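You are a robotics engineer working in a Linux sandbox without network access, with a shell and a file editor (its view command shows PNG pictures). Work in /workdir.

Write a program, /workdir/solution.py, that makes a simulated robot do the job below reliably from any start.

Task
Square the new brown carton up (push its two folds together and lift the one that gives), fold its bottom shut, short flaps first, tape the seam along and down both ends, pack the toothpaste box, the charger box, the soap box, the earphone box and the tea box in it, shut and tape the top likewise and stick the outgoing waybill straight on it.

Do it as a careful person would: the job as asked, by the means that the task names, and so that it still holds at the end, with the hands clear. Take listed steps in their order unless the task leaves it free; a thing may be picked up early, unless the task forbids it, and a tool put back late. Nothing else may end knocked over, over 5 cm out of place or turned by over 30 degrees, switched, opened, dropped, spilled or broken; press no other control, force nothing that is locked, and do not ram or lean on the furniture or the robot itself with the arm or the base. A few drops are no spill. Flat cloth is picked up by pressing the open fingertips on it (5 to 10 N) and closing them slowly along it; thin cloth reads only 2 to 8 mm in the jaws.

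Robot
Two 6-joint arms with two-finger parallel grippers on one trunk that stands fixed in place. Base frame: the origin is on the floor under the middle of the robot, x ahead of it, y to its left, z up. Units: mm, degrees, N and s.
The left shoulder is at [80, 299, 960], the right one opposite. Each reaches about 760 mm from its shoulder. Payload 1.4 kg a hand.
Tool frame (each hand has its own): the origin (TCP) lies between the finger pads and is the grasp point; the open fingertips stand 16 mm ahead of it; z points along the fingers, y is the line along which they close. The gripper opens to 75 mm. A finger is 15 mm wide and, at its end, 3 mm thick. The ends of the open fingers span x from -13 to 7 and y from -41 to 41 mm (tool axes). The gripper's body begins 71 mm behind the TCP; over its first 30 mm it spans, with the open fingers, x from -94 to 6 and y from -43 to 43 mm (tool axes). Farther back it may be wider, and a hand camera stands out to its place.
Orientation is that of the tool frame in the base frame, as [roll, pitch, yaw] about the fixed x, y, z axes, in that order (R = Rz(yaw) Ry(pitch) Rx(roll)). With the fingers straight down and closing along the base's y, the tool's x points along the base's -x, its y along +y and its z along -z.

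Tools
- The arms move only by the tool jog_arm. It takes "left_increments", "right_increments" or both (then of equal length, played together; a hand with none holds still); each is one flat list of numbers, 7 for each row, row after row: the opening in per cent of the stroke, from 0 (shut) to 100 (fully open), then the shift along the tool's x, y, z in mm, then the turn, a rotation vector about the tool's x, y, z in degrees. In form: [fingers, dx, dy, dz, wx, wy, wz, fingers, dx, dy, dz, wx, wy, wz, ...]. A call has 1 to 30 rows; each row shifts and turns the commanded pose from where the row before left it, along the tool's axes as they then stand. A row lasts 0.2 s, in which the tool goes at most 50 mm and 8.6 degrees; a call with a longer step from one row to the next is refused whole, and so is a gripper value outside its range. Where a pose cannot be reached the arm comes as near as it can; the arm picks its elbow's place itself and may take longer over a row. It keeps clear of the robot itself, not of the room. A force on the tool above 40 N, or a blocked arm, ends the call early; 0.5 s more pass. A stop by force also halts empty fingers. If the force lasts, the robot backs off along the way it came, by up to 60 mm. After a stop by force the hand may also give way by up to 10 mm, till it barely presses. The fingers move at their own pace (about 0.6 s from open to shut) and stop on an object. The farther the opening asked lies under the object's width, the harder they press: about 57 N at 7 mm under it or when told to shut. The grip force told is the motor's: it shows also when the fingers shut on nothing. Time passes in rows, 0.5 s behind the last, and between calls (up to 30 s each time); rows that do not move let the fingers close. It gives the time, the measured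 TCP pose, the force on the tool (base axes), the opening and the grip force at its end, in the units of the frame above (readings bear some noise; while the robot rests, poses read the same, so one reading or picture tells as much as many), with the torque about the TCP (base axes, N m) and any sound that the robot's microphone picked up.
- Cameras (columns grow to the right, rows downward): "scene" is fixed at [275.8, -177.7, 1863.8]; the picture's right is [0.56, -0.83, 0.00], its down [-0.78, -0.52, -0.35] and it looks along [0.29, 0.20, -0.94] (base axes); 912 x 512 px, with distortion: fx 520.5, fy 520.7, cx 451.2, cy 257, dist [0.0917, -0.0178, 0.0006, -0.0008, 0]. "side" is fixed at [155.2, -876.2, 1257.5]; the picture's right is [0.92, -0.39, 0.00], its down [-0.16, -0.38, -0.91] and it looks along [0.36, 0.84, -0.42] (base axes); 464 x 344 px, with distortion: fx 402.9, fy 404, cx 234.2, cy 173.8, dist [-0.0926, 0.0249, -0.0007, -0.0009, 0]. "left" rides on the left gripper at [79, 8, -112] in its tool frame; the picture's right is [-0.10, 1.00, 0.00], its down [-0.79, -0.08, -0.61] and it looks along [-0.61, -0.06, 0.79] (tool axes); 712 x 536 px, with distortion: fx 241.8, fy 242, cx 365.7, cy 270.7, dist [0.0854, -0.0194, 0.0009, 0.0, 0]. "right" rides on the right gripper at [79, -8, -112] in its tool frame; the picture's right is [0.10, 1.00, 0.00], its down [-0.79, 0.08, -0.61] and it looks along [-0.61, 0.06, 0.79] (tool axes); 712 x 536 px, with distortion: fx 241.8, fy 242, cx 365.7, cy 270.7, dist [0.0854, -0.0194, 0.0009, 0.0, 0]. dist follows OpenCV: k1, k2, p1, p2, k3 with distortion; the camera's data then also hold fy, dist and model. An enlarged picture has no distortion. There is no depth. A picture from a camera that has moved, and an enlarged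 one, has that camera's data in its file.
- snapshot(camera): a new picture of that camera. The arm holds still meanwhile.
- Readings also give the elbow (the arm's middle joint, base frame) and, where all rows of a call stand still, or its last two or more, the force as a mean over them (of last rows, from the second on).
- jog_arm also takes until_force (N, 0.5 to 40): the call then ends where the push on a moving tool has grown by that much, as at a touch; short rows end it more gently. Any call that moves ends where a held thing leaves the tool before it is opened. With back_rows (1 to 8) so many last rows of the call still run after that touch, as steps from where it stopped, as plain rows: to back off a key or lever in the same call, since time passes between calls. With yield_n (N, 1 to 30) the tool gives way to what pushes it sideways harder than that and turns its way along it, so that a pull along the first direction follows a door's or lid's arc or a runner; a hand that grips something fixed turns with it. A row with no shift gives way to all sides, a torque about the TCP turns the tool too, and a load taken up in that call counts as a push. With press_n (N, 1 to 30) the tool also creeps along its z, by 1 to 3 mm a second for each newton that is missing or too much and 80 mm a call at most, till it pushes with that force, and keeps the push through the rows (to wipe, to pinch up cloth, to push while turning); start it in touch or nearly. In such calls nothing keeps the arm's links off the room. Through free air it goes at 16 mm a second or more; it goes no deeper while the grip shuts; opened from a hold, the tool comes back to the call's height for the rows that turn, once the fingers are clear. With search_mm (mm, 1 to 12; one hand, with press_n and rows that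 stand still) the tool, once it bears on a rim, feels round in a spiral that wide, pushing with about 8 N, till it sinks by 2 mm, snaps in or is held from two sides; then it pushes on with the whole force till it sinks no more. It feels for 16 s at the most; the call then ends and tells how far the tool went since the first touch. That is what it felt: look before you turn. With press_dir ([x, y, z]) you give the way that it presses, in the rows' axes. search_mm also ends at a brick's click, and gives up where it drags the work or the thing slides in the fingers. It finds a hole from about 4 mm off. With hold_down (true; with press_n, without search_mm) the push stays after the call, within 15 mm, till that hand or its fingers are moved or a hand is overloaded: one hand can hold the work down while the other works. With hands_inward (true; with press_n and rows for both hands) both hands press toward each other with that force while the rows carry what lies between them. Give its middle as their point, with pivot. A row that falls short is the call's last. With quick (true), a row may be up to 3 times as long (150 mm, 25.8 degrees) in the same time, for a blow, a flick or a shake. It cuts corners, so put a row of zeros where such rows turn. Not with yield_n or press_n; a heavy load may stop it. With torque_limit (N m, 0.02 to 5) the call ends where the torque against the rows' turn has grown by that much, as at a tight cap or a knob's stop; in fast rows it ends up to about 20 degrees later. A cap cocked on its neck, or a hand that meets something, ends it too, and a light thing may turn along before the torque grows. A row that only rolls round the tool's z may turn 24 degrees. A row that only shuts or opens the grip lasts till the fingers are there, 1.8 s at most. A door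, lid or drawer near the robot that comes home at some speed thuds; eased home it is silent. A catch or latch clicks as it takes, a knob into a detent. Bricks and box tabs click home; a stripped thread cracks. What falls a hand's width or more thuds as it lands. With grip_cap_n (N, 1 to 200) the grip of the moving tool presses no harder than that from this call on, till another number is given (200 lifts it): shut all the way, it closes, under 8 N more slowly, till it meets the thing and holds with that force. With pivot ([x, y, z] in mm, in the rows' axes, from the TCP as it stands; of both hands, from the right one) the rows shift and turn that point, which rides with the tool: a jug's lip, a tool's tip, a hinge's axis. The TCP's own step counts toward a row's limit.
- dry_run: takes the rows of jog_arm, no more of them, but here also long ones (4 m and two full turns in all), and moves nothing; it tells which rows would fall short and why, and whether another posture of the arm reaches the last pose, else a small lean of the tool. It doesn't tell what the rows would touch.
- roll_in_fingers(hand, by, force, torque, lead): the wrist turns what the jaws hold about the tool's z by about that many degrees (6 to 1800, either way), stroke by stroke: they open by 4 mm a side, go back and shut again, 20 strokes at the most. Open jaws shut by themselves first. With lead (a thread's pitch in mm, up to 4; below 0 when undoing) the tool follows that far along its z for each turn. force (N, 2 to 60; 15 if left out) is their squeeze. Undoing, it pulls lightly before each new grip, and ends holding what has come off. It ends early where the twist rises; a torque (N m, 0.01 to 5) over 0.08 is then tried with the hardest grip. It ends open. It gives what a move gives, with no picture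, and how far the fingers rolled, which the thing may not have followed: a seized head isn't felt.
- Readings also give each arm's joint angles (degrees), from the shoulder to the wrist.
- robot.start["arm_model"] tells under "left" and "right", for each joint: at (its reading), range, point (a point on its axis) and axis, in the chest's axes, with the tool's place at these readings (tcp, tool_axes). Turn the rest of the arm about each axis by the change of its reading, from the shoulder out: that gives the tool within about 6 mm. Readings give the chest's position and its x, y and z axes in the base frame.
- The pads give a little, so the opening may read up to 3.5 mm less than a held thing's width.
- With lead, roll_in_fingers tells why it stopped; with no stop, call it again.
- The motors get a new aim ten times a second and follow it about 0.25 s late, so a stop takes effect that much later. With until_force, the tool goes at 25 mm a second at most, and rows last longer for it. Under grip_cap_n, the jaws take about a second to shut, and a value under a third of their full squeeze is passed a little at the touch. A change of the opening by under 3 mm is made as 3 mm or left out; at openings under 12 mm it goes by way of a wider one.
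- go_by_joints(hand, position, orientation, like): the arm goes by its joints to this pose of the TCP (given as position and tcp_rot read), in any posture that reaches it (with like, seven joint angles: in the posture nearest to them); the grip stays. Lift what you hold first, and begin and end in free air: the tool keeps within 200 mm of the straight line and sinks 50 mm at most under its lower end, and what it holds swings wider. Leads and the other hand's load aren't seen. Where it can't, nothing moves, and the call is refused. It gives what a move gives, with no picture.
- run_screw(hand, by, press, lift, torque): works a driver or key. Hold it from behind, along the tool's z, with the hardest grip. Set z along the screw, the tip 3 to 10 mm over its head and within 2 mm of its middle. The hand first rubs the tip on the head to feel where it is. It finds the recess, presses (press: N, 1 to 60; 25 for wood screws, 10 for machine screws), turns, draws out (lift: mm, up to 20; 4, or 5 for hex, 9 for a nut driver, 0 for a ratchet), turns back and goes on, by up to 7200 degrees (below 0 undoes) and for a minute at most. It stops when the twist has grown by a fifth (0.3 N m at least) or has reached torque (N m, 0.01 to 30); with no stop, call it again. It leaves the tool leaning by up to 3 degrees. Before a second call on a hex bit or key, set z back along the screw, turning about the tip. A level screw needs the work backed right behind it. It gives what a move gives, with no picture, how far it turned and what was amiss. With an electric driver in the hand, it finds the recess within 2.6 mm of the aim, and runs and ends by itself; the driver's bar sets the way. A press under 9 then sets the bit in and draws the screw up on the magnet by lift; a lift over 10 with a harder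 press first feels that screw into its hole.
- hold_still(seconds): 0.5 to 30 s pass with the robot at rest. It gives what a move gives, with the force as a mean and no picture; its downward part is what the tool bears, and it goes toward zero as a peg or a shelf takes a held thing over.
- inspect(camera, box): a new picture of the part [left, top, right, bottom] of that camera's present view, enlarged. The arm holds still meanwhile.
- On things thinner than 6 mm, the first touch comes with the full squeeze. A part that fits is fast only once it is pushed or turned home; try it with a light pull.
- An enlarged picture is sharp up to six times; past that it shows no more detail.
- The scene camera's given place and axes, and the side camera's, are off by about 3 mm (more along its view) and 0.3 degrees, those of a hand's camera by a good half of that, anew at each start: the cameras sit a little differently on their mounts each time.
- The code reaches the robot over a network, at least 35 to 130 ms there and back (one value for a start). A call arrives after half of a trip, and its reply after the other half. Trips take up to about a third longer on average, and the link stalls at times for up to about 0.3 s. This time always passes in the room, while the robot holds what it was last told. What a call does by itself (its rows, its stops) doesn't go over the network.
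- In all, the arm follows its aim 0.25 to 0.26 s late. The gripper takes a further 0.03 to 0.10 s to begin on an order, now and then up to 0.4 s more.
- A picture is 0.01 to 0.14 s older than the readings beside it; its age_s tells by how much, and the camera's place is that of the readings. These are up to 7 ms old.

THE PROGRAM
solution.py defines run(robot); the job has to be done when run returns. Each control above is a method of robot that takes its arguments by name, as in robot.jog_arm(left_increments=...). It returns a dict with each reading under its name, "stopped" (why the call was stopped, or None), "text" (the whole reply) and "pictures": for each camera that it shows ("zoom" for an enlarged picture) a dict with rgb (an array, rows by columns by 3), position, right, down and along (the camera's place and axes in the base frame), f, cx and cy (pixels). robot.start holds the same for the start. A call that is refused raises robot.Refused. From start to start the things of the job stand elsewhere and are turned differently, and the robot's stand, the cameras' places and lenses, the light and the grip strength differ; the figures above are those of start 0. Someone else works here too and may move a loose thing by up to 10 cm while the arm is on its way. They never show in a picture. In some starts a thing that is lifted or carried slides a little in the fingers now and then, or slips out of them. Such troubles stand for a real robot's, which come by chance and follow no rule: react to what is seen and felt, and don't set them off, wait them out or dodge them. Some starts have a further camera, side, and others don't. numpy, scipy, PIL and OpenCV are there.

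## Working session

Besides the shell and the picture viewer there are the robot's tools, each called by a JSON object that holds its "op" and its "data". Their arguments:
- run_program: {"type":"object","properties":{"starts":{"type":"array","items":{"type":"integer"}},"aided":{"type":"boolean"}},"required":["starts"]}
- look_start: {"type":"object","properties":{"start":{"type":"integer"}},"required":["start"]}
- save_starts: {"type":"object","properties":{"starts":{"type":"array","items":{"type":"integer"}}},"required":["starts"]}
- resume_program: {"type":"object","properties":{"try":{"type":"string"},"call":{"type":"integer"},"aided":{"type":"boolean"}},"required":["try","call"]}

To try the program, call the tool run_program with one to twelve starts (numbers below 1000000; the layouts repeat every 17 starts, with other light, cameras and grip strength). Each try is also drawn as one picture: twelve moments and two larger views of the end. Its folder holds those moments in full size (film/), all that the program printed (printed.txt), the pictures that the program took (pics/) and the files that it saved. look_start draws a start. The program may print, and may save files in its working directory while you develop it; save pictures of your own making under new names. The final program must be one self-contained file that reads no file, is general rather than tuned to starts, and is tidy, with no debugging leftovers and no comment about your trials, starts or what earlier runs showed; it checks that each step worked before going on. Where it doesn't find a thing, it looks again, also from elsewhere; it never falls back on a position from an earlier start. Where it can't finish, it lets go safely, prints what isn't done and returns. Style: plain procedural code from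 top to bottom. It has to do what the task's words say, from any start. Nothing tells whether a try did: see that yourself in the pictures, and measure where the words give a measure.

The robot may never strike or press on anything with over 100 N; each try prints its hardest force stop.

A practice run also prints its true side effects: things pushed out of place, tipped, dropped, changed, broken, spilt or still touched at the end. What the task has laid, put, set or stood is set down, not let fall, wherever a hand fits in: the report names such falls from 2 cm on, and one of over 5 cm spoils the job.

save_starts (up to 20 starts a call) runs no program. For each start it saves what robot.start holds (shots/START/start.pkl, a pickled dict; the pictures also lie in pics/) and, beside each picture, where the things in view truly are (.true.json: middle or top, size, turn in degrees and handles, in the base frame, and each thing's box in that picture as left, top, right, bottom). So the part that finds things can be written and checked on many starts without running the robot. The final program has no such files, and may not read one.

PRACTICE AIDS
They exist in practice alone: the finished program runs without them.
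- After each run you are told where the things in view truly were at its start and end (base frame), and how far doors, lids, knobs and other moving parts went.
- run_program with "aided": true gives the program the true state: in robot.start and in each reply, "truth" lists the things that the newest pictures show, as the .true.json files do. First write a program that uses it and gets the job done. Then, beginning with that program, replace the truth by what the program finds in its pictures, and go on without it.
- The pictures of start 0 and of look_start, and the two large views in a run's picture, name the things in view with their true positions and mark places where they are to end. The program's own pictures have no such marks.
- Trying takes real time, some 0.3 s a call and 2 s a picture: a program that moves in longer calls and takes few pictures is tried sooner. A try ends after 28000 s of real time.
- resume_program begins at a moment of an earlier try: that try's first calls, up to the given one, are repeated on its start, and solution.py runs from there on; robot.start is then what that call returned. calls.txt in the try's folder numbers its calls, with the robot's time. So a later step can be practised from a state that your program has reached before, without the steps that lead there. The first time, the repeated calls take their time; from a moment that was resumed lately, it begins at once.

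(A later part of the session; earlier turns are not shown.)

{"op": "run_program", "data": {"starts": [211,212,213,214,215,216,217,218,219,220,221,222]}}

```text
start 211: the program ran to its end; ended at 1698 s after 1113 calls; force stops 1, the hardest at 40 N; side effects: none; picture: runs/144_start211/film.png
truly, at the start (base frame, mm): new brown carton middle [351.0, 118.0, 752.0], turned -98.0 degrees; toothpaste box middle [257.0, 386.0, 767.0], turned 73.0 degrees; new brown carton inside top [307.0, 124.0, 828.0], turned -98.0 degrees; charger box middle [368.0, 294.0, 767.0], turned 155.0 degrees; soap box middle [396.0, 424.0, 765.0], turned -115.0 degrees; earphone box middle [592.0, 277.0, 764.0], turned -49.0 degrees; tea box middle [546.0, 425.0, 770.0], turned 71.0 degrees; outgoing waybill middle [471.0, -422.0, 825.0], turned -103.0 degrees; new brown carton back bottom flap middle [242.0, -18.0, 761.0], turned to 0.0 degrees (shut 90.0, open 0.0); new brown carton back wall middle [330.0, -31.0, 761.0], turned to 178.0 degrees (shut 90.0, open 0.0); new brown carton front bottom flap middle [263.0, 130.0, 752.0], turned to 0.0 degrees (shut 90.0, open 0.0); new brown carton back top flap middle [418.0, -43.0, 761.0], turned to 0.0 degrees (shut 90.0, open 0.0); new brown carton left bottom flap middle [272.0, 165.0, 758.0], turned to 0.0 degrees (shut 90.0, open 0.0); new brown carton left wall middle [356.0, 153.0, 758.0], turned to 2.0 degrees (shut 90.0, open 0.0); new brown carton front top flap middle [439.0, 105.0, 752.0], turned to 0.0 degrees (shut 90.0, open 0.0); new brown carton left top flap middle [440.0, 141.0, 758.0], turned to 0.0 degrees (shut 90.0, open 0.0)
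truly, at the end (base frame, mm): new brown carton middle [472.0, -11.0, 802.0], turned -131.0 degrees; toothpaste box middle [425.0, -2.0, 774.0], turned -133.0 degrees; new brown carton inside top [414.0, 40.0, 758.0], turned -131.0 degrees; charger box middle [399.0, 73.0, 773.0], turned 49.0 degrees; soap box middle [344.0, 11.0, 772.0], turned 49.0 degrees; earphone box middle [346.0, 20.0, 801.0], turned -132.0 degrees; tea box middle [412.0, -5.0, 811.0], turned -137.0 degrees; outgoing waybill middle [445.0, 12.0, 855.0], turned -40.0 degrees; blue tape gun middle [365.0, -252.0, 779.0], turned 4.0 degrees; door lever middle [39.0, 572.0, 1021.0], turned to -0.0 degrees (shut 0.0, open 40.0); new brown carton back wall middle [352.0, 86.0, 802.0], turned to 92.6 degrees (shut 90.0, open 0.0); new brown carton back top flap middle [381.0, 60.0, 853.0], turned to 89.7 degrees (shut 90.0, open 0.0); new brown carton right wall middle [338.0, -47.0, 802.0], turned to 87.4 degrees (shut 90.0, open 0.0); new brown carton right top flap middle [362.0, -17.0, 849.0], turned to 90.0 degrees (shut 90.0, open 0.0); new brown carton left top flap middle [462.0, 92.0, 849.0], turned to 90.0 degrees (shut 90.0, open 0.0); new brown carton left wall middle [486.0, 121.0, 802.0], turned to 87.4 degrees (shut 90.0, open 0.0)
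truly, parts that move: new brown carton back bottom flap turns from 90 (shut) to 0 (open) degrees: 0 at the start, -11.1 to 90.3 on the way, 90 at the end; new brown carton back wall turns from 90 (shut) to 0 (open) degrees: 178 at the start, 45 to 178 on the way, 92.6 at the end; new brown carton front bottom flap turns from 90 (shut) to 0 (open) degrees: 0 at the start, -0.4 to 90.3 on the way, 90 at the end; new brown carton back top flap turns from 90 (shut) to 0 (open) degrees: 0 at the start, -9.4 to 90.3 on the way, 89.7 at the end; new brown carton left bottom flap turns from 90 (shut) to 0 (open) degrees: 0 at the start, 0 to 147.6 on the way, 89.7 at the end; new brown carton left wall turns from 90 (shut) to 0 (open) degrees: 2 at the start, 2 to 108.2 on the way, 87.4 at the end; new brown carton front top flap turns from 90 (shut) to 0 (open) degrees: 0 at the start, -10.3 to 90.3 on the way, 90.3 at the end; new brown carton left top flap turns from 90 (shut) to 0 (open) degrees: 0 at the start, 0 to 145.8 on the way, 90 at the end
Done.

start 212: the program ran to its end; ended at 1848 s after 1104 calls; force stops 0; side effects: none; picture: runs/144_start212/film.png
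truly, at the start (base frame, mm): new brown carton middle [366.0, 127.0, 752.0], turned -100.0 degrees; toothpaste box middle [290.0, 407.0, 767.0], turned 110.0 degrees; new brown carton inside top [322.0, 135.0, 829.0], turned -100.0 degrees; charger box middle [393.0, 397.0, 767.0], turned -82.0 degrees; soap box middle [471.0, 513.0, 765.0], turned 105.0 degrees; earphone box middle [586.0, 466.0, 764.0], turned 48.0 degrees; tea box middle [513.0, 292.0, 770.0], turned 4.0 degrees; outgoing waybill middle [274.0, -367.0, 825.0], turned -85.0 degrees; new brown carton back bottom flap middle [252.0, -5.0, 761.0], turned to 0.0 degrees (shut 90.0, open 0.0); new brown carton back wall middle [339.0, -20.0, 761.0], turned to 178.0 degrees (shut 90.0, open 0.0); new brown carton right bottom flap middle [249.0, -40.0, 754.0], turned to -0.0 degrees (shut 90.0, open 0.0); new brown carton right wall middle [333.0, -55.0, 754.0], turned to 2.0 degrees (shut 90.0, open 0.0); new brown carton front bottom flap middle [278.0, 143.0, 752.0], turned to -0.0 degrees (shut 90.0, open 0.0); new brown carton left bottom flap middle [288.0, 177.0, 758.0], turned to 0.0 degrees (shut 90.0, open 0.0); new brown carton back top flap middle [426.0, -36.0, 761.0], turned to 0.0 degrees (shut 90.0, open 0.0); new brown carton left wall middle [372.0, 162.0, 758.0], turned to 2.0 degrees (shut 90.0, open 0.0)
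truly, at the end (base frame, mm): new brown carton middle [493.0, 5.0, 802.0], turned -123.0 degrees; toothpaste box middle [449.0, 7.0, 774.0], turned -123.0 degrees; new brown carton inside top [429.0, 47.0, 758.0], turned -123.0 degrees; charger box middle [414.0, 73.0, 773.0], turned 58.0 degrees; soap box middle [372.0, 7.0, 772.0], turned -122.0 degrees; earphone box middle [374.0, 16.0, 801.0], turned -122.0 degrees; tea box middle [446.0, 12.0, 811.0], turned -124.0 degrees; outgoing waybill middle [456.0, 24.0, 855.0], turned -28.0 degrees; label feeder middle [310.0, -363.0, 787.0], turned -85.0 degrees; new brown carton back wall middle [363.0, 86.0, 802.0], turned to 91.0 degrees (shut 90.0, open 0.0); new brown carton back top flap middle [395.0, 66.0, 854.0], turned to 88.1 degrees (shut 90.0, open 0.0); blue tape gun middle [440.0, -219.0, 779.0], turned -1.0 degrees; new brown carton right wall middle [367.0, -48.0, 802.0], turned to 89.0 degrees (shut 90.0, open 0.0); new brown carton left top flap middle [469.0, 107.0, 848.0], turned to 91.2 degrees (shut 90.0, open 0.0); new brown carton right top flap middle [388.0, -16.0, 849.0], turned to 90.0 degrees (shut 90.0, open 0.0); new brown carton left wall middle [489.0, 139.0, 802.0], turned to 89.0 degrees (shut 90.0, open 0.0)
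truly, parts that move: new brown carton back bottom flap turns from 90 (shut) to 0 (open) degrees: 0 at the start, -10.7 to 90.4 on the way, 90 at the end; new brown carton back wall turns from 90 (shut) to 0 (open) degrees: 178 at the start, 45 to 178 on the way, 91 at the end; new brown carton right bottom flap turns from 90 (shut) to 0 (open) degrees: -0 at the start, -0.3 to 143.1 on the way, 89.7 at the end; new brown carton right wall turns from 90 (shut) to 0 (open) degrees: 2 at the start, 2 to 135 on the way, 89 at the end; new brown carton front bottom flap turns from 90 (shut) to 0 (open) degrees: -0 at the start, -0.5 to 90.4 on the way, 90 at the end; new brown carton left bottom flap turns from 90 (shut) to 0 (open) degrees: 0 at the start, 0 to 150.3 on the way, 89.7 at the end; new brown carton back top flap turns from 90 (shut) to 0 (open) degrees: 0 at the start, -1.4 to 90.4 on the way, 88.1 at the end; new brown carton left wall turns from 90 (shut) to 0 (open) degrees: 2 at the start, 2 to 106.9 on the way, 89 at the end
Stopped: the waybill does not lie straight on the carton. Not done: rub the waybill down

start 213: the program ran to its end; ended at 1771 s after 1156 calls; force stops 0; side effects: none; picture: runs/144_start213/film.png
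truly, at the start (base frame, mm): new brown carton middle [302.0, 110.0, 752.0], turned -77.0 degrees; toothpaste box middle [207.0, 385.0, 767.0], turned 70.0 degrees; new brown carton inside top [259.0, 100.0, 828.0], turned -77.0 degrees; charger box middle [523.0, 171.0, 767.0], turned -101.0 degrees; soap box middle [308.0, 459.0, 765.0], turned -104.0 degrees; earphone box middle [311.0, 332.0, 764.0], turned 179.0 degrees; tea box middle [420.0, 348.0, 770.0], turned 105.0 degrees; outgoing waybill middle [217.0, -445.0, 825.0], turned -86.0 degrees; new brown carton back wall middle [335.0, -36.0, 761.0], turned to 178.0 degrees (shut 90.0, open 0.0); new brown carton back bottom flap middle [249.0, -56.0, 761.0], turned to 0.0 degrees (shut 90.0, open 0.0); new brown carton front bottom flap middle [216.0, 90.0, 752.0], turned to 0.0 degrees (shut 90.0, open 0.0); new brown carton left wall middle [295.0, 144.0, 758.0], turned to 2.0 degrees (shut 90.0, open 0.0); new brown carton left bottom flap middle [212.0, 126.0, 758.0], turned to 0.0 degrees (shut 90.0, open 0.0); new brown carton right wall middle [343.0, -71.0, 754.0], turned to 2.0 degrees (shut 90.0, open 0.0); new brown carton right bottom flap middle [260.0, -89.0, 754.0], turned to -0.0 degrees (shut 90.0, open 0.0); new brown carton back top flap middle [422.0, -17.0, 761.0], turned to 0.0 degrees (shut 90.0, open 0.0)
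truly, at the end (base frame, mm): new brown carton middle [466.0, -14.0, 802.0], turned -140.0 degrees; toothpaste box middle [418.0, 2.0, 774.0], turned -139.0 degrees; new brown carton inside top [416.0, 44.0, 758.0], turned -140.0 degrees; charger box middle [403.0, 76.0, 773.0], turned -136.0 degrees; soap box middle [340.0, 22.0, 772.0], turned 42.0 degrees; earphone box middle [348.0, 31.0, 801.0], turned -136.0 degrees; tea box middle [418.0, 9.0, 811.0], turned -141.0 degrees; outgoing waybill middle [437.0, 13.0, 855.0], turned -47.0 degrees; label feeder middle [253.0, -442.0, 787.0], turned -86.0 degrees; blue tape gun middle [337.0, -270.0, 779.0], turned 1.0 degrees; new brown carton back wall middle [362.0, 99.0, 802.0], turned to 92.5 degrees (shut 90.0, open 0.0); new brown carton back top flap middle [386.0, 70.0, 853.0], turned to 89.7 degrees (shut 90.0, open 0.0); door lever middle [-11.0, 572.0, 1021.0], turned to -0.0 degrees (shut 0.0, open 40.0); new brown carton right wall middle [329.0, -30.0, 802.0], turned to 87.5 degrees (shut 90.0, open 0.0); new brown carton right top flap middle [357.0, -5.0, 849.0], turned to 90.0 degrees (shut 90.0, open 0.0); new brown carton left top flap middle [471.0, 89.0, 849.0], turned to 90.0 degrees (shut 90.0, open 0.0)
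truly, parts that move: new brown carton back wall turns from 90 (shut) to 0 (open) degrees: 178 at the start, 45 to 178 on the way, 92.5 at the end; new brown carton back bottom flap turns from 90 (shut) to 0 (open) degrees: 0 at the start, -11.2 to 90.3 on the way, 90 at the end; new brown carton front bottom flap turns from 90 (shut) to 0 (open) degrees: 0 at the start, -0.1 to 90.4 on the way, 90 at the end; new brown carton left wall turns from 90 (shut) to 0 (open) degrees: 2 at the start, 2 to 109.6 on the way, 87.5 at the end; new brown carton left bottom flap turns from 90 (shut) to 0 (open) degrees: 0 at the start, -0.6 to 148.7 on the way, 89.7 at the end; new brown carton right wall turns from 90 (shut) to 0 (open) degrees: 2 at the start, 2 to 135 on the way, 87.5 at the end; new brown carton right bottom flap turns from 90 (shut) to 0 (open) degrees: -0 at the start, -0.3 to 149.2 on the way, 89.7 at the end; new brown carton back top flap turns from 90 (shut) to 0 (open) degrees: 0 at the start, -8.9 to 90.3 on the way, 89.7 at the end
Done.

start 214: the program ran to its end; ended at 1736 s after 1121 calls; force stops 0; side effects: none; picture: runs/144_start214/film.png
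truly, at the start (base frame, mm): new brown carton middle [478.0, 118.0, 752.0], turned -89.0 degrees; toothpaste box middle [331.0, 329.0, 767.0], turned -89.0 degrees; new brown carton inside top [433.0, 118.0, 828.0], turned -89.0 degrees; charger box middle [673.0, 205.0, 767.0], turned 64.0 degrees; soap box middle [715.0, 365.0, 765.0], turned 126.0 degrees; earphone box middle [451.0, 366.0, 764.0], turned -98.0 degrees; tea box middle [541.0, 412.0, 770.0], turned -83.0 degrees; outgoing waybill middle [457.0, -440.0, 825.0], turned -91.0 degrees; new brown carton back bottom flap middle [391.0, -33.0, 761.0], turned to 0.0 degrees (shut 90.0, open 0.0); new brown carton right bottom flap middle [395.0, -68.0, 754.0], turned to -0.0 degrees (shut 90.0, open 0.0); new brown carton front bottom flap middle [389.0, 117.0, 752.0], turned to 0.0 degrees (shut 90.0, open 0.0); new brown carton left bottom flap middle [392.0, 152.0, 758.0], turned to 0.0 degrees (shut 90.0, open 0.0); new brown carton back wall middle [480.0, -31.0, 761.0], turned to 178.0 degrees (shut 90.0, open 0.0); new brown carton right wall middle [480.0, -67.0, 754.0], turned to 2.0 degrees (shut 90.0, open 0.0); new brown carton left wall middle [477.0, 154.0, 758.0], turned to 2.0 degrees (shut 90.0, open 0.0); door lever middle [139.0, 572.0, 1021.0], turned to -0.0 degrees (shut 0.0, open 40.0)
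truly, at the end (base frame, mm): new brown carton middle [475.0, -15.0, 802.0], turned -133.0 degrees; toothpaste box middle [432.0, -2.0, 774.0], turned -135.0 degrees; new brown carton inside top [419.0, 38.0, 758.0], turned -133.0 degrees; charger box middle [409.0, 70.0, 773.0], turned 50.0 degrees; soap box middle [351.0, 8.0, 772.0], turned -133.0 degrees; earphone box middle [356.0, 19.0, 801.0], turned 47.0 degrees; tea box middle [427.0, 0.0, 811.0], turned 47.0 degrees; outgoing waybill middle [447.0, 12.0, 855.0], turned -42.0 degrees; door lever middle [139.0, 572.0, 1021.0], turned to -0.0 degrees (shut 0.0, open 40.0); new brown carton back wall middle [362.0, 89.0, 802.0], turned to 90.8 degrees (shut 90.0, open 0.0); new brown carton back top flap middle [389.0, 63.0, 853.0], turned to 89.7 degrees (shut 90.0, open 0.0); new brown carton right wall middle [342.0, -44.0, 802.0], turned to 89.2 degrees (shut 90.0, open 0.0); new brown carton right top flap middle [368.0, -16.0, 849.0], turned to 90.0 degrees (shut 90.0, open 0.0); blue tape gun middle [475.0, -268.0, 779.0], turned 8.0 degrees; new brown carton left top flap middle [469.0, 90.0, 849.0], turned to 90.7 degrees (shut 90.0, open 0.0); label feeder middle [493.0, -441.0, 787.0], turned -91.0 degrees
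truly, parts that move: new brown carton back bottom flap turns from 90 (shut) to 0 (open) degrees: 0 at the start, -10.5 to 90.4 on the way, 90 at the end; new brown carton right bottom flap turns from 90 (shut) to 0 (open) degrees: -0 at the start, -0 to 148 on the way, 89.7 at the end; new brown carton front bottom flap turns from 90 (shut) to 0 (open) degrees: 0 at the start, 0 to 90.4 on the way, 90 at the end; new brown carton left bottom flap turns from 90 (shut) to 0 (open) degrees: 0 at the start, -0.4 to 149.8 on the way, 89.7 at the end; new brown carton back wall turns from 90 (shut) to 0 (open) degrees: 178 at the start, 45 to 178 on the way, 90.8 at the end; new brown carton right wall turns from 90 (shut) to 0 (open) degrees: 2 at the start, 2 to 135 on the way, 89.2 at the end; new brown carton left wall turns from 90 (shut) to 0 (open) degrees: 2 at the start, 2 to 109.3 on the way, 89.2 at the end; door lever turns from 0 (shut) to 40 (open) degrees: -0 at the start, -0 to -0 on the way, -0 at the end
Done.

start 215: the program ran to its end; ended at 1731 s after 1092 calls; force stops 0; side effects: none; picture: runs/144_start215/film.png
truly, at the start (base frame, mm): new brown carton middle [408.0, 67.0, 752.0], turned -105.0 degrees; toothpaste box middle [276.0, 359.0, 767.0], turned 95.0 degrees; new brown carton inside top [365.0, 79.0, 828.0], turned -105.0 degrees; charger box middle [364.0, 342.0, 767.0], turned -57.0 degrees; soap box middle [567.0, 417.0, 765.0], turned -71.0 degrees; earphone box middle [491.0, 238.0, 764.0], turned 88.0 degrees; tea box middle [453.0, 465.0, 770.0], turned 150.0 degrees; outgoing waybill middle [359.0, -446.0, 825.0], turned -64.0 degrees; new brown carton back bottom flap middle [283.0, -54.0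, 761.0], turned to 0.0 degrees (shut 90.0, open 0.0); new brown carton right bottom flap middle [278.0, -89.0, 754.0], turned to -0.0 degrees (shut 90.0, open 0.0); new brown carton back wall middle [369.0, -78.0, 761.0], turned to 178.0 degrees (shut 90.0, open 0.0); new brown carton right wall middle [360.0, -112.0, 754.0], turned to 2.0 degrees (shut 90.0, open 0.0); new brown carton left bottom flap middle [336.0, 123.0, 758.0], turned to 0.0 degrees (shut 90.0, open 0.0); new brown carton front bottom flap middle [323.0, 90.0, 752.0], turned to 0.0 degrees (shut 90.0, open 0.0); new brown carton left wall middle [418.0, 101.0, 758.0], turned to 2.0 degrees (shut 90.0, open 0.0); new brown carton back top flap middle [455.0, -101.0, 761.0], turned to 0.0 degrees (shut 90.0, open 0.0)
truly, at the end (base frame, mm): new brown carton middle [485.0, -10.0, 802.0], turned -126.0 degrees; toothpaste box middle [436.0, -7.0, 774.0], turned 54.0 degrees; new brown carton inside top [423.0, 35.0, 758.0], turned -126.0 degrees; charger box middle [409.0, 70.0, 773.0], turned -124.0 degrees; soap box middle [363.0, -1.0, 772.0], turned 51.0 degrees; earphone box middle [362.0, 8.0, 801.0], turned 55.0 degrees; tea box middle [433.0, 0.0, 811.0], turned -126.0 degrees; outgoing waybill middle [454.0, 14.0, 855.0], turned -35.0 degrees; door lever middle [89.0, 572.0, 1021.0], turned to -0.0 degrees (shut 0.0, open 40.0); label feeder middle [391.0, -430.0, 787.0], turned -64.0 degrees; new brown carton back wall middle [360.0, 80.0, 802.0], turned to 90.4 degrees (shut 90.0, open 0.0); new brown carton back top flap middle [391.0, 57.0, 853.0], turned to 89.7 degrees (shut 90.0, open 0.0); new brown carton right wall middle [357.0, -56.0, 802.0], turned to 89.6 degrees (shut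 90.0, open 0.0); new brown carton right top flap middle [380.0, -25.0, 849.0], turned to 90.0 degrees (shut 90.0, open 0.0); new brown carton left top flap middle [466.0, 95.0, 849.0], turned to 90.9 degrees (shut 90.0, open 0.0); blue tape gun middle [470.0, -260.0, 779.0], turned 0.0 degrees
truly, parts that move: new brown carton back bottom flap turns from 90 (shut) to 0 (open) degrees: 0 at the start, -10.6 to 90.4 on the way, 90 at the end; new brown carton right bottom flap turns from 90 (shut) to 0 (open) degrees: -0 at the start, -0 to 144.1 on the way, 89.7 at the end; new brown carton back wall turns from 90 (shut) to 0 (open) degrees: 178 at the start, 45 to 178 on the way, 90.4 at the end; new brown carton right wall turns from 90 (shut) to 0 (open) degrees: 2 at the start, 2 to 135 on the way, 89.6 at the end; new brown carton left bottom flap turns from 90 (shut) to 0 (open) degrees: 0 at the start, -0.3 to 150.5 on the way, 89.7 at the end; new brown carton front bottom flap turns from 90 (shut) to 0 (open) degrees: 0 at the start, 0 to 90.4 on the way, 90 at the end; new brown carton left wall turns from 90 (shut) to 0 (open) degrees: 2 at the start, 2 to 107.8 on the way, 89.6 at the end; new brown carton back top flap turns from 90 (shut) to 0 (open) degrees: 0 at the start, -6 to 90.4 on the way, 89.7 at the end
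Done.

start 216: the program ran to its end; ended at 1722 s after 1091 calls; force stops 0; side effects: none; picture: runs/144_start216/film.png
truly, at the start (base frame, mm): new brown carton middle [400.0, 10.0, 752.0], turned -90.0 degrees; toothpaste box middle [410.0, 199.0, 767.0], turned -15.0 degrees; new brown carton inside top [355.0, 10.0, 828.0], turned -90.0 degrees; charger box middle [437.0, 389.0, 767.0], turned -44.0 degrees; soap box middle [403.0, 290.0, 765.0], turned 5.0 degrees; earphone box middle [576.0, 178.0, 764.0], turned 97.0 degrees; tea box middle [312.0, 344.0, 770.0], turned -112.0 degrees; outgoing waybill middle [390.0, -505.0, 825.0], turned -90.0 degrees; new brown carton back bottom flap middle [311.0, -140.0, 761.0], turned to 0.0 degrees (shut 90.0, open 0.0); new brown carton front bottom flap middle [311.0, 10.0, 752.0], turned to 0.0 degrees (shut 90.0, open 0.0); new brown carton left bottom flap middle [315.0, 45.0, 758.0], turned to 0.0 degrees (shut 90.0, open 0.0); new brown carton right bottom flap middle [315.0, -175.0, 754.0], turned to -0.0 degrees (shut 90.0, open 0.0); new brown carton back wall middle [400.0, -140.0, 761.0], turned to 178.0 degrees (shut 90.0, open 0.0); new brown carton left wall middle [400.0, 45.0, 758.0], turned to 2.0 degrees (shut 90.0, open 0.0); new brown carton right wall middle [400.0, -175.0, 754.0], turned to 2.0 degrees (shut 90.0, open 0.0); new brown carton back top flap middle [489.0, -140.0, 761.0], turned to 0.0 degrees (shut 90.0, open 0.0)
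truly, at the end (base frame, mm): new brown carton middle [483.0, -5.0, 802.0], turned -124.0 degrees; toothpaste box middle [437.0, 2.0, 774.0], turned -125.0 degrees; new brown carton inside top [419.0, 37.0, 758.0], turned -124.0 degrees; charger box middle [400.0, 69.0, 773.0], turned 59.0 degrees; soap box middle [356.0, -2.0, 772.0], turned -124.0 degrees; earphone box middle [359.0, 7.0, 801.0], turned 58.0 degrees; tea box middle [428.0, 0.0, 811.0], turned -124.0 degrees; outgoing waybill middle [450.0, 17.0, 855.0], turned -34.0 degrees; door lever middle [89.0, 472.0, 1021.0], turned to -0.0 degrees (shut 0.0, open 40.0); new brown carton back wall middle [355.0, 80.0, 802.0], turned to 89.8 degrees (shut 90.0, open 0.0); new brown carton back top flap middle [387.0, 59.0, 853.0], turned to 89.7 degrees (shut 90.0, open 0.0); blue tape gun middle [437.0, -355.0, 779.0], turned 9.0 degrees; new brown carton right wall middle [357.0, -56.0, 802.0], turned to 90.2 degrees (shut 90.0, open 0.0); new brown carton right top flap middle [378.0, -24.0, 849.0], turned to 90.0 degrees (shut 90.0, open 0.0); new brown carton left top flap middle [459.0, 99.0, 848.0], turned to 91.2 degrees (shut 90.0, open 0.0); label feeder middle [426.0, -505.0, 787.0], turned -90.0 degrees
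truly, parts that move: new brown carton back bottom flap turns from 90 (shut) to 0 (open) degrees: 0 at the start, -9.9 to 90.3 on the way, 90 at the end; new brown carton front bottom flap turns from 90 (shut) to 0 (open) degrees: 0 at the start, 0 to 90.4 on the way, 90 at the end; new brown carton left bottom flap turns from 90 (shut) to 0 (open) degrees: 0 at the start, -0.4 to 148.9 on the way, 89.7 at the end; new brown carton right bottom flap turns from 90 (shut) to 0 (open) degrees: -0 at the start, -0 to 142.4 on the way, 89.7 at the end; new brown carton back wall turns from 90 (shut) to 0 (open) degrees: 178 at the start, 45 to 178 on the way, 89.8 at the end; new brown carton left wall turns from 90 (shut) to 0 (open) degrees: 2 at the start, 2 to 109 on the way, 90.2 at the end; new brown carton right wall turns from 90 (shut) to 0 (open) degrees: 2 at the start, 2 to 135 on the way, 90.2 at the end; new brown carton back top flap turns from 90 (shut) to 0 (open) degrees: 0 at the start, -1.4 to 90.4 on the way, 89.7 at the end
Done.

start 217: the program ran to its end; ended at 1718 s after 1128 calls; force stops 0; side effects: none; picture: runs/144_start217/film.png
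truly, at the start (base frame, mm): new brown carton middle [381.0, 122.0, 752.0], turned -77.0 degrees; toothpaste box middle [364.0, 427.0, 767.0], turned -64.0 degrees; new brown carton inside top [338.0, 112.0, 828.0], turned -77.0 degrees; charger box middle [571.0, 468.0, 767.0], turned -26.0 degrees; soap box middle [629.0, 335.0, 765.0], turned -42.0 degrees; earphone box middle [556.0, 224.0, 764.0], turned 77.0 degrees; tea box middle [671.0, 159.0, 770.0], turned -74.0 degrees; outgoing waybill middle [379.0, -427.0, 825.0], turned -78.0 degrees; new brown carton back bottom flap middle [329.0, -44.0, 761.0], turned to 0.0 degrees (shut 90.0, open 0.0); new brown carton left wall middle [373.0, 156.0, 758.0], turned to 2.0 degrees (shut 90.0, open 0.0); new brown carton left bottom flap middle [291.0, 137.0, 758.0], turned to 0.0 degrees (shut 90.0, open 0.0); new brown carton right bottom flap middle [341.0, -77.0, 754.0], turned to -0.0 degrees (shut 90.0, open 0.0); new brown carton front bottom flap middle [295.0, 102.0, 752.0], turned to 0.0 degrees (shut 90.0, open 0.0); new brown carton back wall middle [415.0, -24.0, 761.0], turned to 178.0 degrees (shut 90.0, open 0.0); new brown carton left top flap middle [456.0, 176.0, 758.0], turned to 0.0 degrees (shut 90.0, open 0.0); new brown carton right wall middle [423.0, -58.0, 754.0], turned to 2.0 degrees (shut 90.0, open 0.0)
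truly, at the end (base frame, mm): new brown carton middle [479.0, -20.0, 802.0], turned -130.0 degrees; toothpaste box middle [434.0, -5.0, 774.0], turned 52.0 degrees; new brown carton inside top [420.0, 29.0, 758.0], turned -130.0 degrees; charger box middle [409.0, 67.0, 773.0], turned 51.0 degrees; soap box middle [360.0, 4.0, 772.0], turned -129.0 degrees; earphone box middle [360.0, 10.0, 801.0], turned -130.0 degrees; tea box middle [429.0, -5.0, 811.0], turned 50.0 degrees; outgoing waybill middle [447.0, 1.0, 855.0], turned -39.0 degrees; door lever middle [139.0, 572.0, 1021.0], turned to -0.0 degrees (shut 0.0, open 40.0); label feeder middle [415.0, -419.0, 787.0], turned -78.0 degrees; new brown carton back wall middle [360.0, 77.0, 802.0], turned to 90.7 degrees (shut 90.0, open 0.0); new brown carton back top flap middle [389.0, 52.0, 853.0], turned to 89.6 degrees (shut 90.0, open 0.0); new brown carton right wall middle [348.0, -58.0, 802.0], turned to 89.3 degrees (shut 90.0, open 0.0); new brown carton right top flap middle [372.0, -28.0, 849.0], turned to 90.0 degrees (shut 90.0, open 0.0); new brown carton left top flap middle [467.0, 85.0, 849.0], turned to 90.0 degrees (shut 90.0, open 0.0); new brown carton left wall middle [491.0, 114.0, 802.0], turned to 89.3 degrees (shut 90.0, open 0.0)
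truly, parts that move: new brown carton back bottom flap turns from 90 (shut) to 0 (open) degrees: 0 at the start, -10.1 to 90.4 on the way, 90 at the end; new brown carton left wall turns from 90 (shut) to 0 (open) degrees: 2 at the start, 2 to 109 on the way, 89.3 at the end; new brown carton left bottom flap turns from 90 (shut) to 0 (open) degrees: 0 at the start, -0.1 to 149.6 on the way, 89.7 at the end; new brown carton right bottom flap turns from 90 (shut) to 0 (open) degrees: -0 at the start, -0 to 145 on the way, 89.7 at the end; new brown carton front bottom flap turns from 90 (shut) to 0 (open) degrees: 0 at the start, -0.6 to 90.4 on the way, 90 at the end; new brown carton back wall turns from 90 (shut) to 0 (open) degrees: 178 at the start, 45 to 178 on the way, 90.7 at the end; new brown carton left top flap turns from 90 (shut) to 0 (open) degrees: 0 at the start, -1.5 to 138.7 on the way, 90 at the end; new brown carton right wall turns from 90 (shut) to 0 (open) degrees: 2 at the start, 2 to 135 on the way, 89.3 at the end
Done.

start 218: the program ran to its end; ended at 1680 s after 1126 calls; force stops 0; side effects: none; picture: runs/144_start218/film.png
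truly, at the start (base frame, mm): new brown carton middle [400.0, 110.0, 752.0], turned -90.0 degrees; toothpaste box middle [300.0, 350.0, 767.0], turned -87.0 degrees; new brown carton inside top [355.0, 110.0, 828.0], turned -90.0 degrees; charger box middle [580.0, 115.0, 767.0], turned 153.0 degrees; soap box middle [403.0, 390.0, 765.0], turned 5.0 degrees; earphone box middle [608.0, 253.0, 764.0], turned -70.0 degrees; tea box middle [545.0, 479.0, 770.0], turned 30.0 degrees; outgoing waybill middle [390.0, -405.0, 825.0], turned -90.0 degrees; new brown carton back bottom flap middle [311.0, -40.0, 761.0], turned to 0.0 degrees (shut 90.0, open 0.0); new brown carton right bottom flap middle [315.0, -75.0, 754.0], turned to -0.0 degrees (shut 90.0, open 0.0); new brown carton front bottom flap middle [311.0, 110.0, 752.0], turned to 0.0 degrees (shut 90.0, open 0.0); new brown carton back wall middle [400.0, -40.0, 761.0], turned to 178.0 degrees (shut 90.0, open 0.0); new brown carton left bottom flap middle [315.0, 145.0, 758.0], turned to 0.0 degrees (shut 90.0, open 0.0); new brown carton right wall middle [400.0, -75.0, 754.0], turned to 2.0 degrees (shut 90.0, open 0.0); new brown carton left wall middle [400.0, 145.0, 758.0], turned to 2.0 degrees (shut 90.0, open 0.0); new brown carton back top flap middle [489.0, -40.0, 761.0], turned to 0.0 degrees (shut 90.0, open 0.0)
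truly, at the end (base frame, mm): new brown carton middle [479.0, 11.0, 802.0], turned -131.0 degrees; new brown carton inside top [421.0, 61.0, 758.0], turned -131.0 degrees; charger box middle [407.0, 92.0, 773.0], turned -130.0 degrees; soap box middle [354.0, 28.0, 772.0], turned -131.0 degrees; earphone box middle [357.0, 37.0, 801.0], turned 50.0 degrees; tea box middle [431.0, 24.0, 811.0], turned -131.0 degrees; outgoing waybill middle [445.0, 34.0, 855.0], turned -41.0 degrees; door lever middle [89.0, 572.0, 1021.0], turned to -0.0 degrees (shut 0.0, open 40.0); new brown carton back wall middle [359.0, 107.0, 802.0], turned to 92.5 degrees (shut 90.0, open 0.0); new brown carton back top flap middle [388.0, 82.0, 853.0], turned to 89.7 degrees (shut 90.0, open 0.0); label feeder middle [426.0, -405.0, 787.0], turned -90.0 degrees; blue tape gun middle [432.0, -248.0, 779.0], turned 10.0 degrees; new brown carton left top flap middle [469.0, 114.0, 849.0], turned to 90.0 degrees (shut 90.0, open 0.0); new brown carton right wall middle [346.0, -26.0, 802.0], turned to 87.5 degrees (shut 90.0, open 0.0); new brown carton right top flap middle [370.0, 4.0, 849.0], turned to 90.0 degrees (shut 90.0, open 0.0); new brown carton back bottom flap middle [388.0, 82.0, 752.0], turned to 90.0 degrees (shut 90.0, open 0.0)
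truly, parts that move: new brown carton back bottom flap turns from 90 (shut) to 0 (open) degrees: 0 at the start, -9.2 to 90.3 on the way, 90 at the end; new brown carton right bottom flap turns from 90 (shut) to 0 (open) degrees: -0 at the start, -0.5 to 143.3 on the way, 89.7 at the end; new brown carton front bottom flap turns from 90 (shut) to 0 (open) degrees: 0 at the start, 0 to 90.4 on the way, 90 at the end; new brown carton back wall turns from 90 (shut) to 0 (open) degrees: 178 at the start, 45 to 178 on the way, 92.5 at the end; new brown carton left bottom flap turns from 90 (shut) to 0 (open) degrees: 0 at the start, 0 to 149.7 on the way, 89.7 at the end; new brown carton right wall turns from 90 (shut) to 0 (open) degrees: 2 at the start, 2 to 135 on the way, 87.5 at the end; new brown carton left wall turns from 90 (shut) to 0 (open) degrees: 2 at the start, 2 to 109.4 on the way, 87.5 at the end; new brown carton back top flap turns from 90 (shut) to 0 (open) degrees: 0 at the start, -7.2 to 90.3 on the way, 89.7 at the end
Done.

start 219: the program ran to its end; ended at 1694 s after 1130 calls; force stops 0; side effects: none; picture: runs/144_start219/film.png
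truly, at the start (base frame, mm): new brown carton middle [382.0, 56.0, 752.0], turned -83.0 degrees; toothpaste box middle [326.0, 326.0, 767.0], turned -137.0 degrees; new brown carton inside top [338.0, 51.0, 828.0], turned -83.0 degrees; charger box middle [459.0, 268.0, 767.0], turned 134.0 degrees; soap box middle [463.0, 440.0, 765.0], turned 146.0 degrees; earphone box middle [587.0, 210.0, 764.0], turned -173.0 degrees; tea box middle [592.0, 394.0, 770.0], turned 4.0 degrees; outgoing waybill middle [457.0, -478.0, 825.0], turned -85.0 degrees; new brown carton back bottom flap middle [311.0, -103.0, 761.0], turned to 0.0 degrees (shut 90.0, open 0.0); new brown carton front bottom flap middle [294.0, 46.0, 752.0], turned to 0.0 degrees (shut 90.0, open 0.0); new brown carton left bottom flap middle [294.0, 82.0, 758.0], turned to 0.0 degrees (shut 90.0, open 0.0); new brown carton right bottom flap middle [319.0, -137.0, 754.0], turned to -0.0 degrees (shut 90.0, open 0.0); new brown carton left wall middle [378.0, 91.0, 758.0], turned to 2.0 degrees (shut 90.0, open 0.0); new brown carton back wall middle [400.0, -93.0, 761.0], turned to 178.0 degrees (shut 90.0, open 0.0); new brown carton right wall middle [404.0, -128.0, 754.0], turned to 2.0 degrees (shut 90.0, open 0.0); new brown carton left top flap middle [463.0, 101.0, 758.0], turned to 0.0 degrees (shut 90.0, open 0.0)
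truly, at the end (base frame, mm): new brown carton middle [468.0, -15.0, 802.0], turned -134.0 degrees; toothpaste box middle [429.0, 3.0, 774.0], turned 45.0 degrees; new brown carton inside top [413.0, 38.0, 758.0], turned -134.0 degrees; charger box middle [399.0, 75.0, 773.0], turned 58.0 degrees; soap box middle [346.0, 8.0, 772.0], turned -134.0 degrees; earphone box middle [350.0, 20.0, 802.0], turned 45.0 degrees; tea box middle [425.0, 3.0, 811.0], turned -135.0 degrees; outgoing waybill middle [441.0, 15.0, 855.0], turned -43.0 degrees; door lever middle [89.0, 522.0, 1021.0], turned to -0.0 degrees (shut 0.0, open 40.0); new brown carton back wall middle [359.0, 92.0, 802.0], turned to 89.6 degrees (shut 90.0, open 0.0); new brown carton back top flap middle [386.0, 66.0, 853.0], turned to 89.6 degrees (shut 90.0, open 0.0); blue tape gun middle [435.0, -282.0, 779.0], turned 17.0 degrees; new brown carton right wall middle [336.0, -42.0, 802.0], turned to 90.4 degrees (shut 90.0, open 0.0); new brown carton right top flap middle [363.0, -15.0, 849.0], turned to 90.0 degrees (shut 90.0, open 0.0); new brown carton left top flap middle [464.0, 92.0, 849.0], turned to 90.7 degrees (shut 90.0, open 0.0); new brown carton back bottom flap middle [386.0, 66.0, 752.0], turned to 90.0 degrees (shut 90.0, open 0.0)
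truly, parts that move: new brown carton back bottom flap turns from 90 (shut) to 0 (open) degrees: 0 at the start, -11.3 to 90.4 on the way, 90 at the end; new brown carton front bottom flap turns from 90 (shut) to 0 (open) degrees: 0 at the start, 0 to 90.4 on the way, 90 at the end; new brown carton left bottom flap turns from 90 (shut) to 0 (open) degrees: 0 at the start, -0.6 to 150.1 on the way, 89.7 at the end; new brown carton right bottom flap turns from 90 (shut) to 0 (open) degrees: -0 at the start, -0.6 to 148.8 on the way, 89.7 at the end; new brown carton left wall turns from 90 (shut) to 0 (open) degrees: 2 at the start, 2 to 109.5 on the way, 90.4 at the end; new brown carton back wall turns from 90 (shut) to 0 (open) degrees: 178 at the start, 45 to 178 on the way, 89.6 at the end; new brown carton right wall turns from 90 (shut) to 0 (open) degrees: 2 at the start, 2 to 135 on the way, 90.4 at the end; new brown carton left top flap turns from 90 (shut) to 0 (open) degrees: 0 at the start, -1.5 to 150.3 on the way, 90.7 at the end
Done.

start 220: the program ran to its end; ended at 1768 s after 1106 calls; force stops 0; side effects: none; picture: runs/144_start220/film.png
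truly, at the start (base frame, mm): new brown carton middle [500.0, 110.0, 752.0], turned -90.0 degrees; toothpaste box middle [378.0, 442.0, 767.0], turned -103.0 degrees; new brown carton inside top [455.0, 110.0, 828.0], turned -90.0 degrees; charger box middle [420.0, 312.0, 767.0], turned 28.0 degrees; soap box middle [568.0, 400.0, 765.0], turned 120.0 degrees; earphone box middle [683.0, 219.0, 764.0], turned 124.0 degrees; tea box middle [666.0, 398.0, 770.0], turned -55.0 degrees; outgoing waybill middle [490.0, -405.0, 825.0], turned -90.0 degrees; new brown carton back bottom flap middle [411.0, -40.0, 761.0], turned to 0.0 degrees (shut 90.0, open 0.0); new brown carton right bottom flap middle [415.0, -75.0, 754.0], turned to -0.0 degrees (shut 90.0, open 0.0); new brown carton left bottom flap middle [415.0, 145.0, 758.0], turned to 0.0 degrees (shut 90.0, open 0.0); new brown carton front bottom flap middle [411.0, 110.0, 752.0], turned to 0.0 degrees (shut 90.0, open 0.0); new brown carton back wall middle [500.0, -40.0, 761.0], turned to 178.0 degrees (shut 90.0, open 0.0); new brown carton left wall middle [500.0, 145.0, 758.0], turned to 2.0 degrees (shut 90.0, open 0.0); new brown carton right wall middle [500.0, -75.0, 754.0], turned to 2.0 degrees (shut 90.0, open 0.0); door lever middle [189.0, 572.0, 1021.0], turned to -0.0 degrees (shut 0.0, open 40.0)
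truly, at the end (base frame, mm): new brown carton middle [528.0, 17.0, 802.0], turned -129.0 degrees; toothpaste box middle [486.0, 30.0, 774.0], turned 51.0 degrees; new brown carton inside top [469.0, 65.0, 758.0], turned -129.0 degrees; charger box middle [459.0, 103.0, 773.0], turned -130.0 degrees; soap box middle [412.0, 40.0, 772.0], turned -130.0 degrees; earphone box middle [407.0, 39.0, 801.0], turned -128.0 degrees; tea box middle [477.0, 26.0, 811.0], turned 51.0 degrees; outgoing waybill middle [499.0, 40.0, 855.0], turned -39.0 degrees; door lever middle [189.0, 572.0, 1021.0], turned to -0.0 degrees (shut 0.0, open 40.0); new brown carton back wall middle [408.0, 112.0, 802.0], turned to 90.9 degrees (shut 90.0, open 0.0); new brown carton back top flap middle [437.0, 88.0, 853.0], turned to 89.7 degrees (shut 90.0, open 0.0); new brown carton right wall middle [397.0, -23.0, 802.0], turned to 89.1 degrees (shut 90.0, open 0.0); new brown carton left top flap middle [515.0, 121.0, 849.0], turned to 90.0 degrees (shut 90.0, open 0.0); door middle [-100.0, 572.0, 999.0], turned to 0.0 degrees (shut 0.0, open 100.0); new brown carton right top flap middle [421.0, 7.0, 849.0], turned to 90.0 degrees (shut 90.0, open 0.0); new brown carton back bottom flap middle [437.0, 88.0, 752.0], turned to 90.0 degrees (shut 90.0, open 0.0)
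truly, parts that move: new brown carton back bottom flap turns from 90 (shut) to 0 (open) degrees: 0 at the start, -10.1 to 90.4 on the way, 90 at the end; new brown carton right bottom flap turns from 90 (shut) to 0 (open) degrees: -0 at the start, -0.6 to 144.7 on the way, 89.7 at the end; new brown carton left bottom flap turns from 90 (shut) to 0 (open) degrees: 0 at the start, 0 to 150.3 on the way, 89.7 at the end; new brown carton front bottom flap turns from 90 (shut) to 0 (open) degrees: 0 at the start, 0 to 90.4 on the way, 90 at the end; new brown carton back wall turns from 90 (shut) to 0 (open) degrees: 178 at the start, 45 to 178 on the way, 90.9 at the end; new brown carton left wall turns from 90 (shut) to 0 (open) degrees: 2 at the start, 2 to 110.8 on the way, 89.1 at the end; new brown carton right wall turns from 90 (shut) to 0 (open) degrees: 2 at the start, 2 to 135 on the way, 89.1 at the end; door lever turns from 0 (shut) to 40 (open) degrees: -0 at the start, -0 to -0 on the way, -0 at the end
Done.

start 221: the program ran to its end; ended at 1058 s after 663 calls; force stops 0; side effects: none; picture: runs/144_start221/film.png
truly, at the start (base frame, mm): new brown carton middle [505.0, 99.0, 752.0], turned -68.0 degrees; toothpaste box middle [484.0, 305.0, 767.0], turned -7.0 degrees; new brown carton inside top [463.0, 82.0, 828.0], turned -68.0 degrees; charger box middle [617.0, 343.0, 767.0], turned -9.0 degrees; soap box middle [493.0, 398.0, 765.0], turned 154.0 degrees; earphone box middle [724.0, 379.0, 764.0], turned 6.0 degrees; tea box middle [676.0, 196.0, 770.0], turned 105.0 degrees; outgoing waybill middle [545.0, -448.0, 825.0], turned -69.0 degrees; new brown carton front bottom flap middle [422.0, 66.0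, 752.0], turned to 0.0 degrees (shut 90.0, open 0.0); new brown carton back bottom flap middle [478.0, -73.0, 761.0], turned to 0.0 degrees (shut 90.0, open 0.0); new brown carton left bottom flap middle [413.0, 100.0, 758.0], turned to 0.0 degrees (shut 90.0, open 0.0); door lever middle [189.0, 572.0, 1021.0], turned to -0.0 degrees (shut 0.0, open 40.0); new brown carton right bottom flap middle [495.0, -104.0, 754.0], turned to -0.0 degrees (shut 90.0, open 0.0); new brown carton left wall middle [492.0, 131.0, 758.0], turned to 2.0 degrees (shut 90.0, open 0.0); new brown carton back wall middle [560.0, -40.0, 761.0], turned to 178.0 degrees (shut 90.0, open 0.0); new brown carton left top flap middle [571.0, 163.0, 758.0], turned to 0.0 degrees (shut 90.0, open 0.0)
truly, at the end (base frame, mm): new brown carton middle [375.0, -101.0, 876.0], turned -37.0 degrees; toothpaste box middle [484.0, 305.0, 767.0], turned -7.0 degrees; new brown carton inside top [421.0, -39.0, 921.0], turned -37.0 degrees; charger box middle [617.0, 343.0, 767.0], turned -9.0 degrees; soap box middle [493.0, 398.0, 765.0], turned 154.0 degrees; earphone box middle [724.0, 379.0, 764.0], turned 6.0 degrees; tea box middle [676.0, 196.0, 770.0], turned 105.0 degrees; outgoing waybill middle [545.0, -448.0, 825.0], turned -69.0 degrees; door lever middle [189.0, 572.0, 1021.0], turned to -0.0 degrees (shut 0.0, open 40.0); new brown carton front bottom flap middle [398.0, -70.0, 927.0], turned to 90.4 degrees (shut 90.0, open 0.0); new brown carton left wall middle [333.0, 27.0, 876.0], turned to 88.4 degrees (shut 90.0, open 0.0); new brown carton front top flap middle [376.0, -99.0, 788.0], turned to 2.1 degrees (shut 90.0, open 0.0); new brown carton left bottom flap middle [363.0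, 3.0, 922.0], turned to 91.3 degrees (shut 90.0, open 0.0); new brown carton right bottom flap middle [482.0, -84.0, 921.0], turned to 92.9 degrees (shut 90.0, open 0.0); new brown carton left top flap middle [334.0, 27.0, 792.0], turned to 1.0 degrees (shut 90.0, open 0.0); new brown carton right wall middle [512.0, -108.0, 876.0], turned to 88.4 degrees (shut 90.0, open 0.0)
truly, parts that move: new brown carton front bottom flap turns from 90 (shut) to 0 (open) degrees: 0 at the start, 0 to 90.5 on the way, 90.4 at the end; new brown carton back bottom flap turns from 90 (shut) to 0 (open) degrees: 0 at the start, -11.6 to 90.5 on the way, 90.4 at the end; new brown carton left bottom flap turns from 90 (shut) to 0 (open) degrees: 0 at the start, -0.3 to 151 on the way, 91.3 at the end; door lever turns from 0 (shut) to 40 (open) degrees: -0 at the start, -0 to -0 on the way, -0 at the end; new brown carton right bottom flap turns from 90 (shut) to 0 (open) degrees: -0 at the start, -1 to 153.3 on the way, 92.9 at the end; new brown carton left wall turns from 90 (shut) to 0 (open) degrees: 2 at the start, 2 to 108 on the way, 88.4 at the end; new brown carton back wall turns from 90 (shut) to 0 (open) degrees: 178 at the start, 45 to 178 on the way, 91.6 at the end; new brown carton left top flap turns from 90 (shut) to 0 (open) degrees: 0 at the start, 0 to 6.1 on the way, 1 at the end
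Stopped: the gun is not to be seen. Not done: tape the bottom; lay the carton on its side; stand it on its bottom; pack the toothpaste box; pack the charger box; pack the soap box; pack the earphone box; pack the tea box; fold the left top flap; fold the right top flap; fold the long top flaps; tape the top; put the tape gun back; lay the waybill on; rub the waybill down

start 222: the program ran to its end; ended at 1657 s after 1037 calls; force stops 0; side effects: none; picture: runs/144_start222/film.png
truly, at the start (base frame, mm): toothpaste box middle [337.0, 377.0, 767.0], turned -102.0 degrees; new brown carton inside top [498.0, 149.0, 828.0], turned -103.0 degrees; charger box middle [432.0, 334.0, 767.0], turned -159.0 degrees; soap box middle [501.0, 439.0, 765.0], turned 71.0 degrees; earphone box middle [554.0, 339.0, 764.0], turned 0.0 degrees; tea box middle [604.0, 479.0, 770.0], turned -55.0 degrees; outgoing waybill middle [537.0, -392.0, 825.0], turned -95.0 degrees; new brown carton back bottom flap middle [422.0, 13.0, 761.0], turned to 0.0 degrees (shut 90.0, open 0.0); new brown carton right bottom flap middle [418.0, -22.0, 754.0], turned to -0.0 degrees (shut 90.0, open 0.0); new brown carton left bottom flap middle [467.0, 192.0, 758.0], turned to 0.0 degrees (shut 90.0, open 0.0); new brown carton right wall middle [501.0, -41.0, 754.0], turned to 2.0 degrees (shut 90.0, open 0.0); new brown carton back wall middle [509.0, -7.0, 761.0], turned to 178.0 degrees (shut 90.0, open 0.0); new brown carton front bottom flap middle [455.0, 159.0, 752.0], turned to 0.0 degrees (shut 90.0, open 0.0); new brown carton left wall middle [549.0, 174.0, 758.0], turned to 2.0 degrees (shut 90.0, open 0.0); new brown carton back top flap middle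 [596.0, -26.0, 761.0], turned to 0.0 degrees (shut 90.0, open 0.0); blue tape gun middle [524.0, -218.0, 779.0], turned -2.0 degrees
truly, at the end (base frame, mm): new brown carton middle [475.0, -9.0, 802.0], turned -124.0 degrees; toothpaste box middle [428.0, -8.0, 774.0], turned 57.0 degrees; new brown carton inside top [412.0, 35.0, 758.0], turned -124.0 degrees; charger box middle [397.0, 63.0, 773.0], turned 58.0 degrees; soap box middle [353.0, -4.0, 772.0], turned -125.0 degrees; earphone box middle [352.0, -2.0, 801.0], turned -124.0 degrees; tea box middle [425.0, -6.0, 811.0], turned 56.0 degrees; outgoing waybill middle [442.0, 11.0, 855.0], turned -33.0 degrees; door lever middle [139.0, 622.0, 1021.0], turned to -0.0 degrees (shut 0.0, open 40.0); new brown carton back wall middle [346.0, 74.0, 802.0], turned to 91.7 degrees (shut 90.0, open 0.0); new brown carton back top flap middle [377.0, 53.0, 853.0], turned to 89.7 degrees (shut 90.0, open 0.0); new brown carton right wall middle [347.0, -60.0, 802.0], turned to 88.3 degrees (shut 90.0, open 0.0); new brown carton right top flap middle [368.0, -28.0, 849.0], turned to 90.0 degrees (shut 90.0, open 0.0); new brown carton left top flap middle [453.0, 93.0, 848.0], turned to 91.4 degrees (shut 90.0, open 0.0); new brown carton left wall middle [473.0, 125.0, 802.0], turned to 88.3 degrees (shut 90.0, open 0.0); new brown carton back bottom flap middle [377.0, 53.0, 752.0], turned to 90.0 degrees (shut 90.0, open 0.0)
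truly, parts that move: new brown carton back bottom flap turns from 90 (shut) to 0 (open) degrees: 0 at the start, -10.3 to 90.4 on the way, 90 at the end; new brown carton right bottom flap turns from 90 (shut) to 0 (open) degrees: -0 at the start, -0.2 to 144.4 on the way, 89.7 at the end; new brown carton left bottom flap turns from 90 (shut) to 0 (open) degrees: 0 at the start, 0 to 151.1 on the way, 89.7 at the end; new brown carton right wall turns from 90 (shut) to 0 (open) degrees: 2 at the start, 2 to 135 on the way, 88.3 at the end; new brown carton back wall turns from 90 (shut) to 0 (open) degrees: 178 at the start, 45 to 178 on the way, 91.7 at the end; new brown carton front bottom flap turns from 90 (shut) to 0 (open) degrees: 0 at the start, 0 to 90.4 on the way, 90 at the end; new brown carton left wall turns from 90 (shut) to 0 (open) degrees: 2 at the start, 2 to 103.9 on the way, 88.3 at the end; new brown carton back top flap turns from 90 (shut) to 0 (open) degrees: 0 at the start, -7.5 to 90.3 on the way, 89.7 at the end
Done.
```

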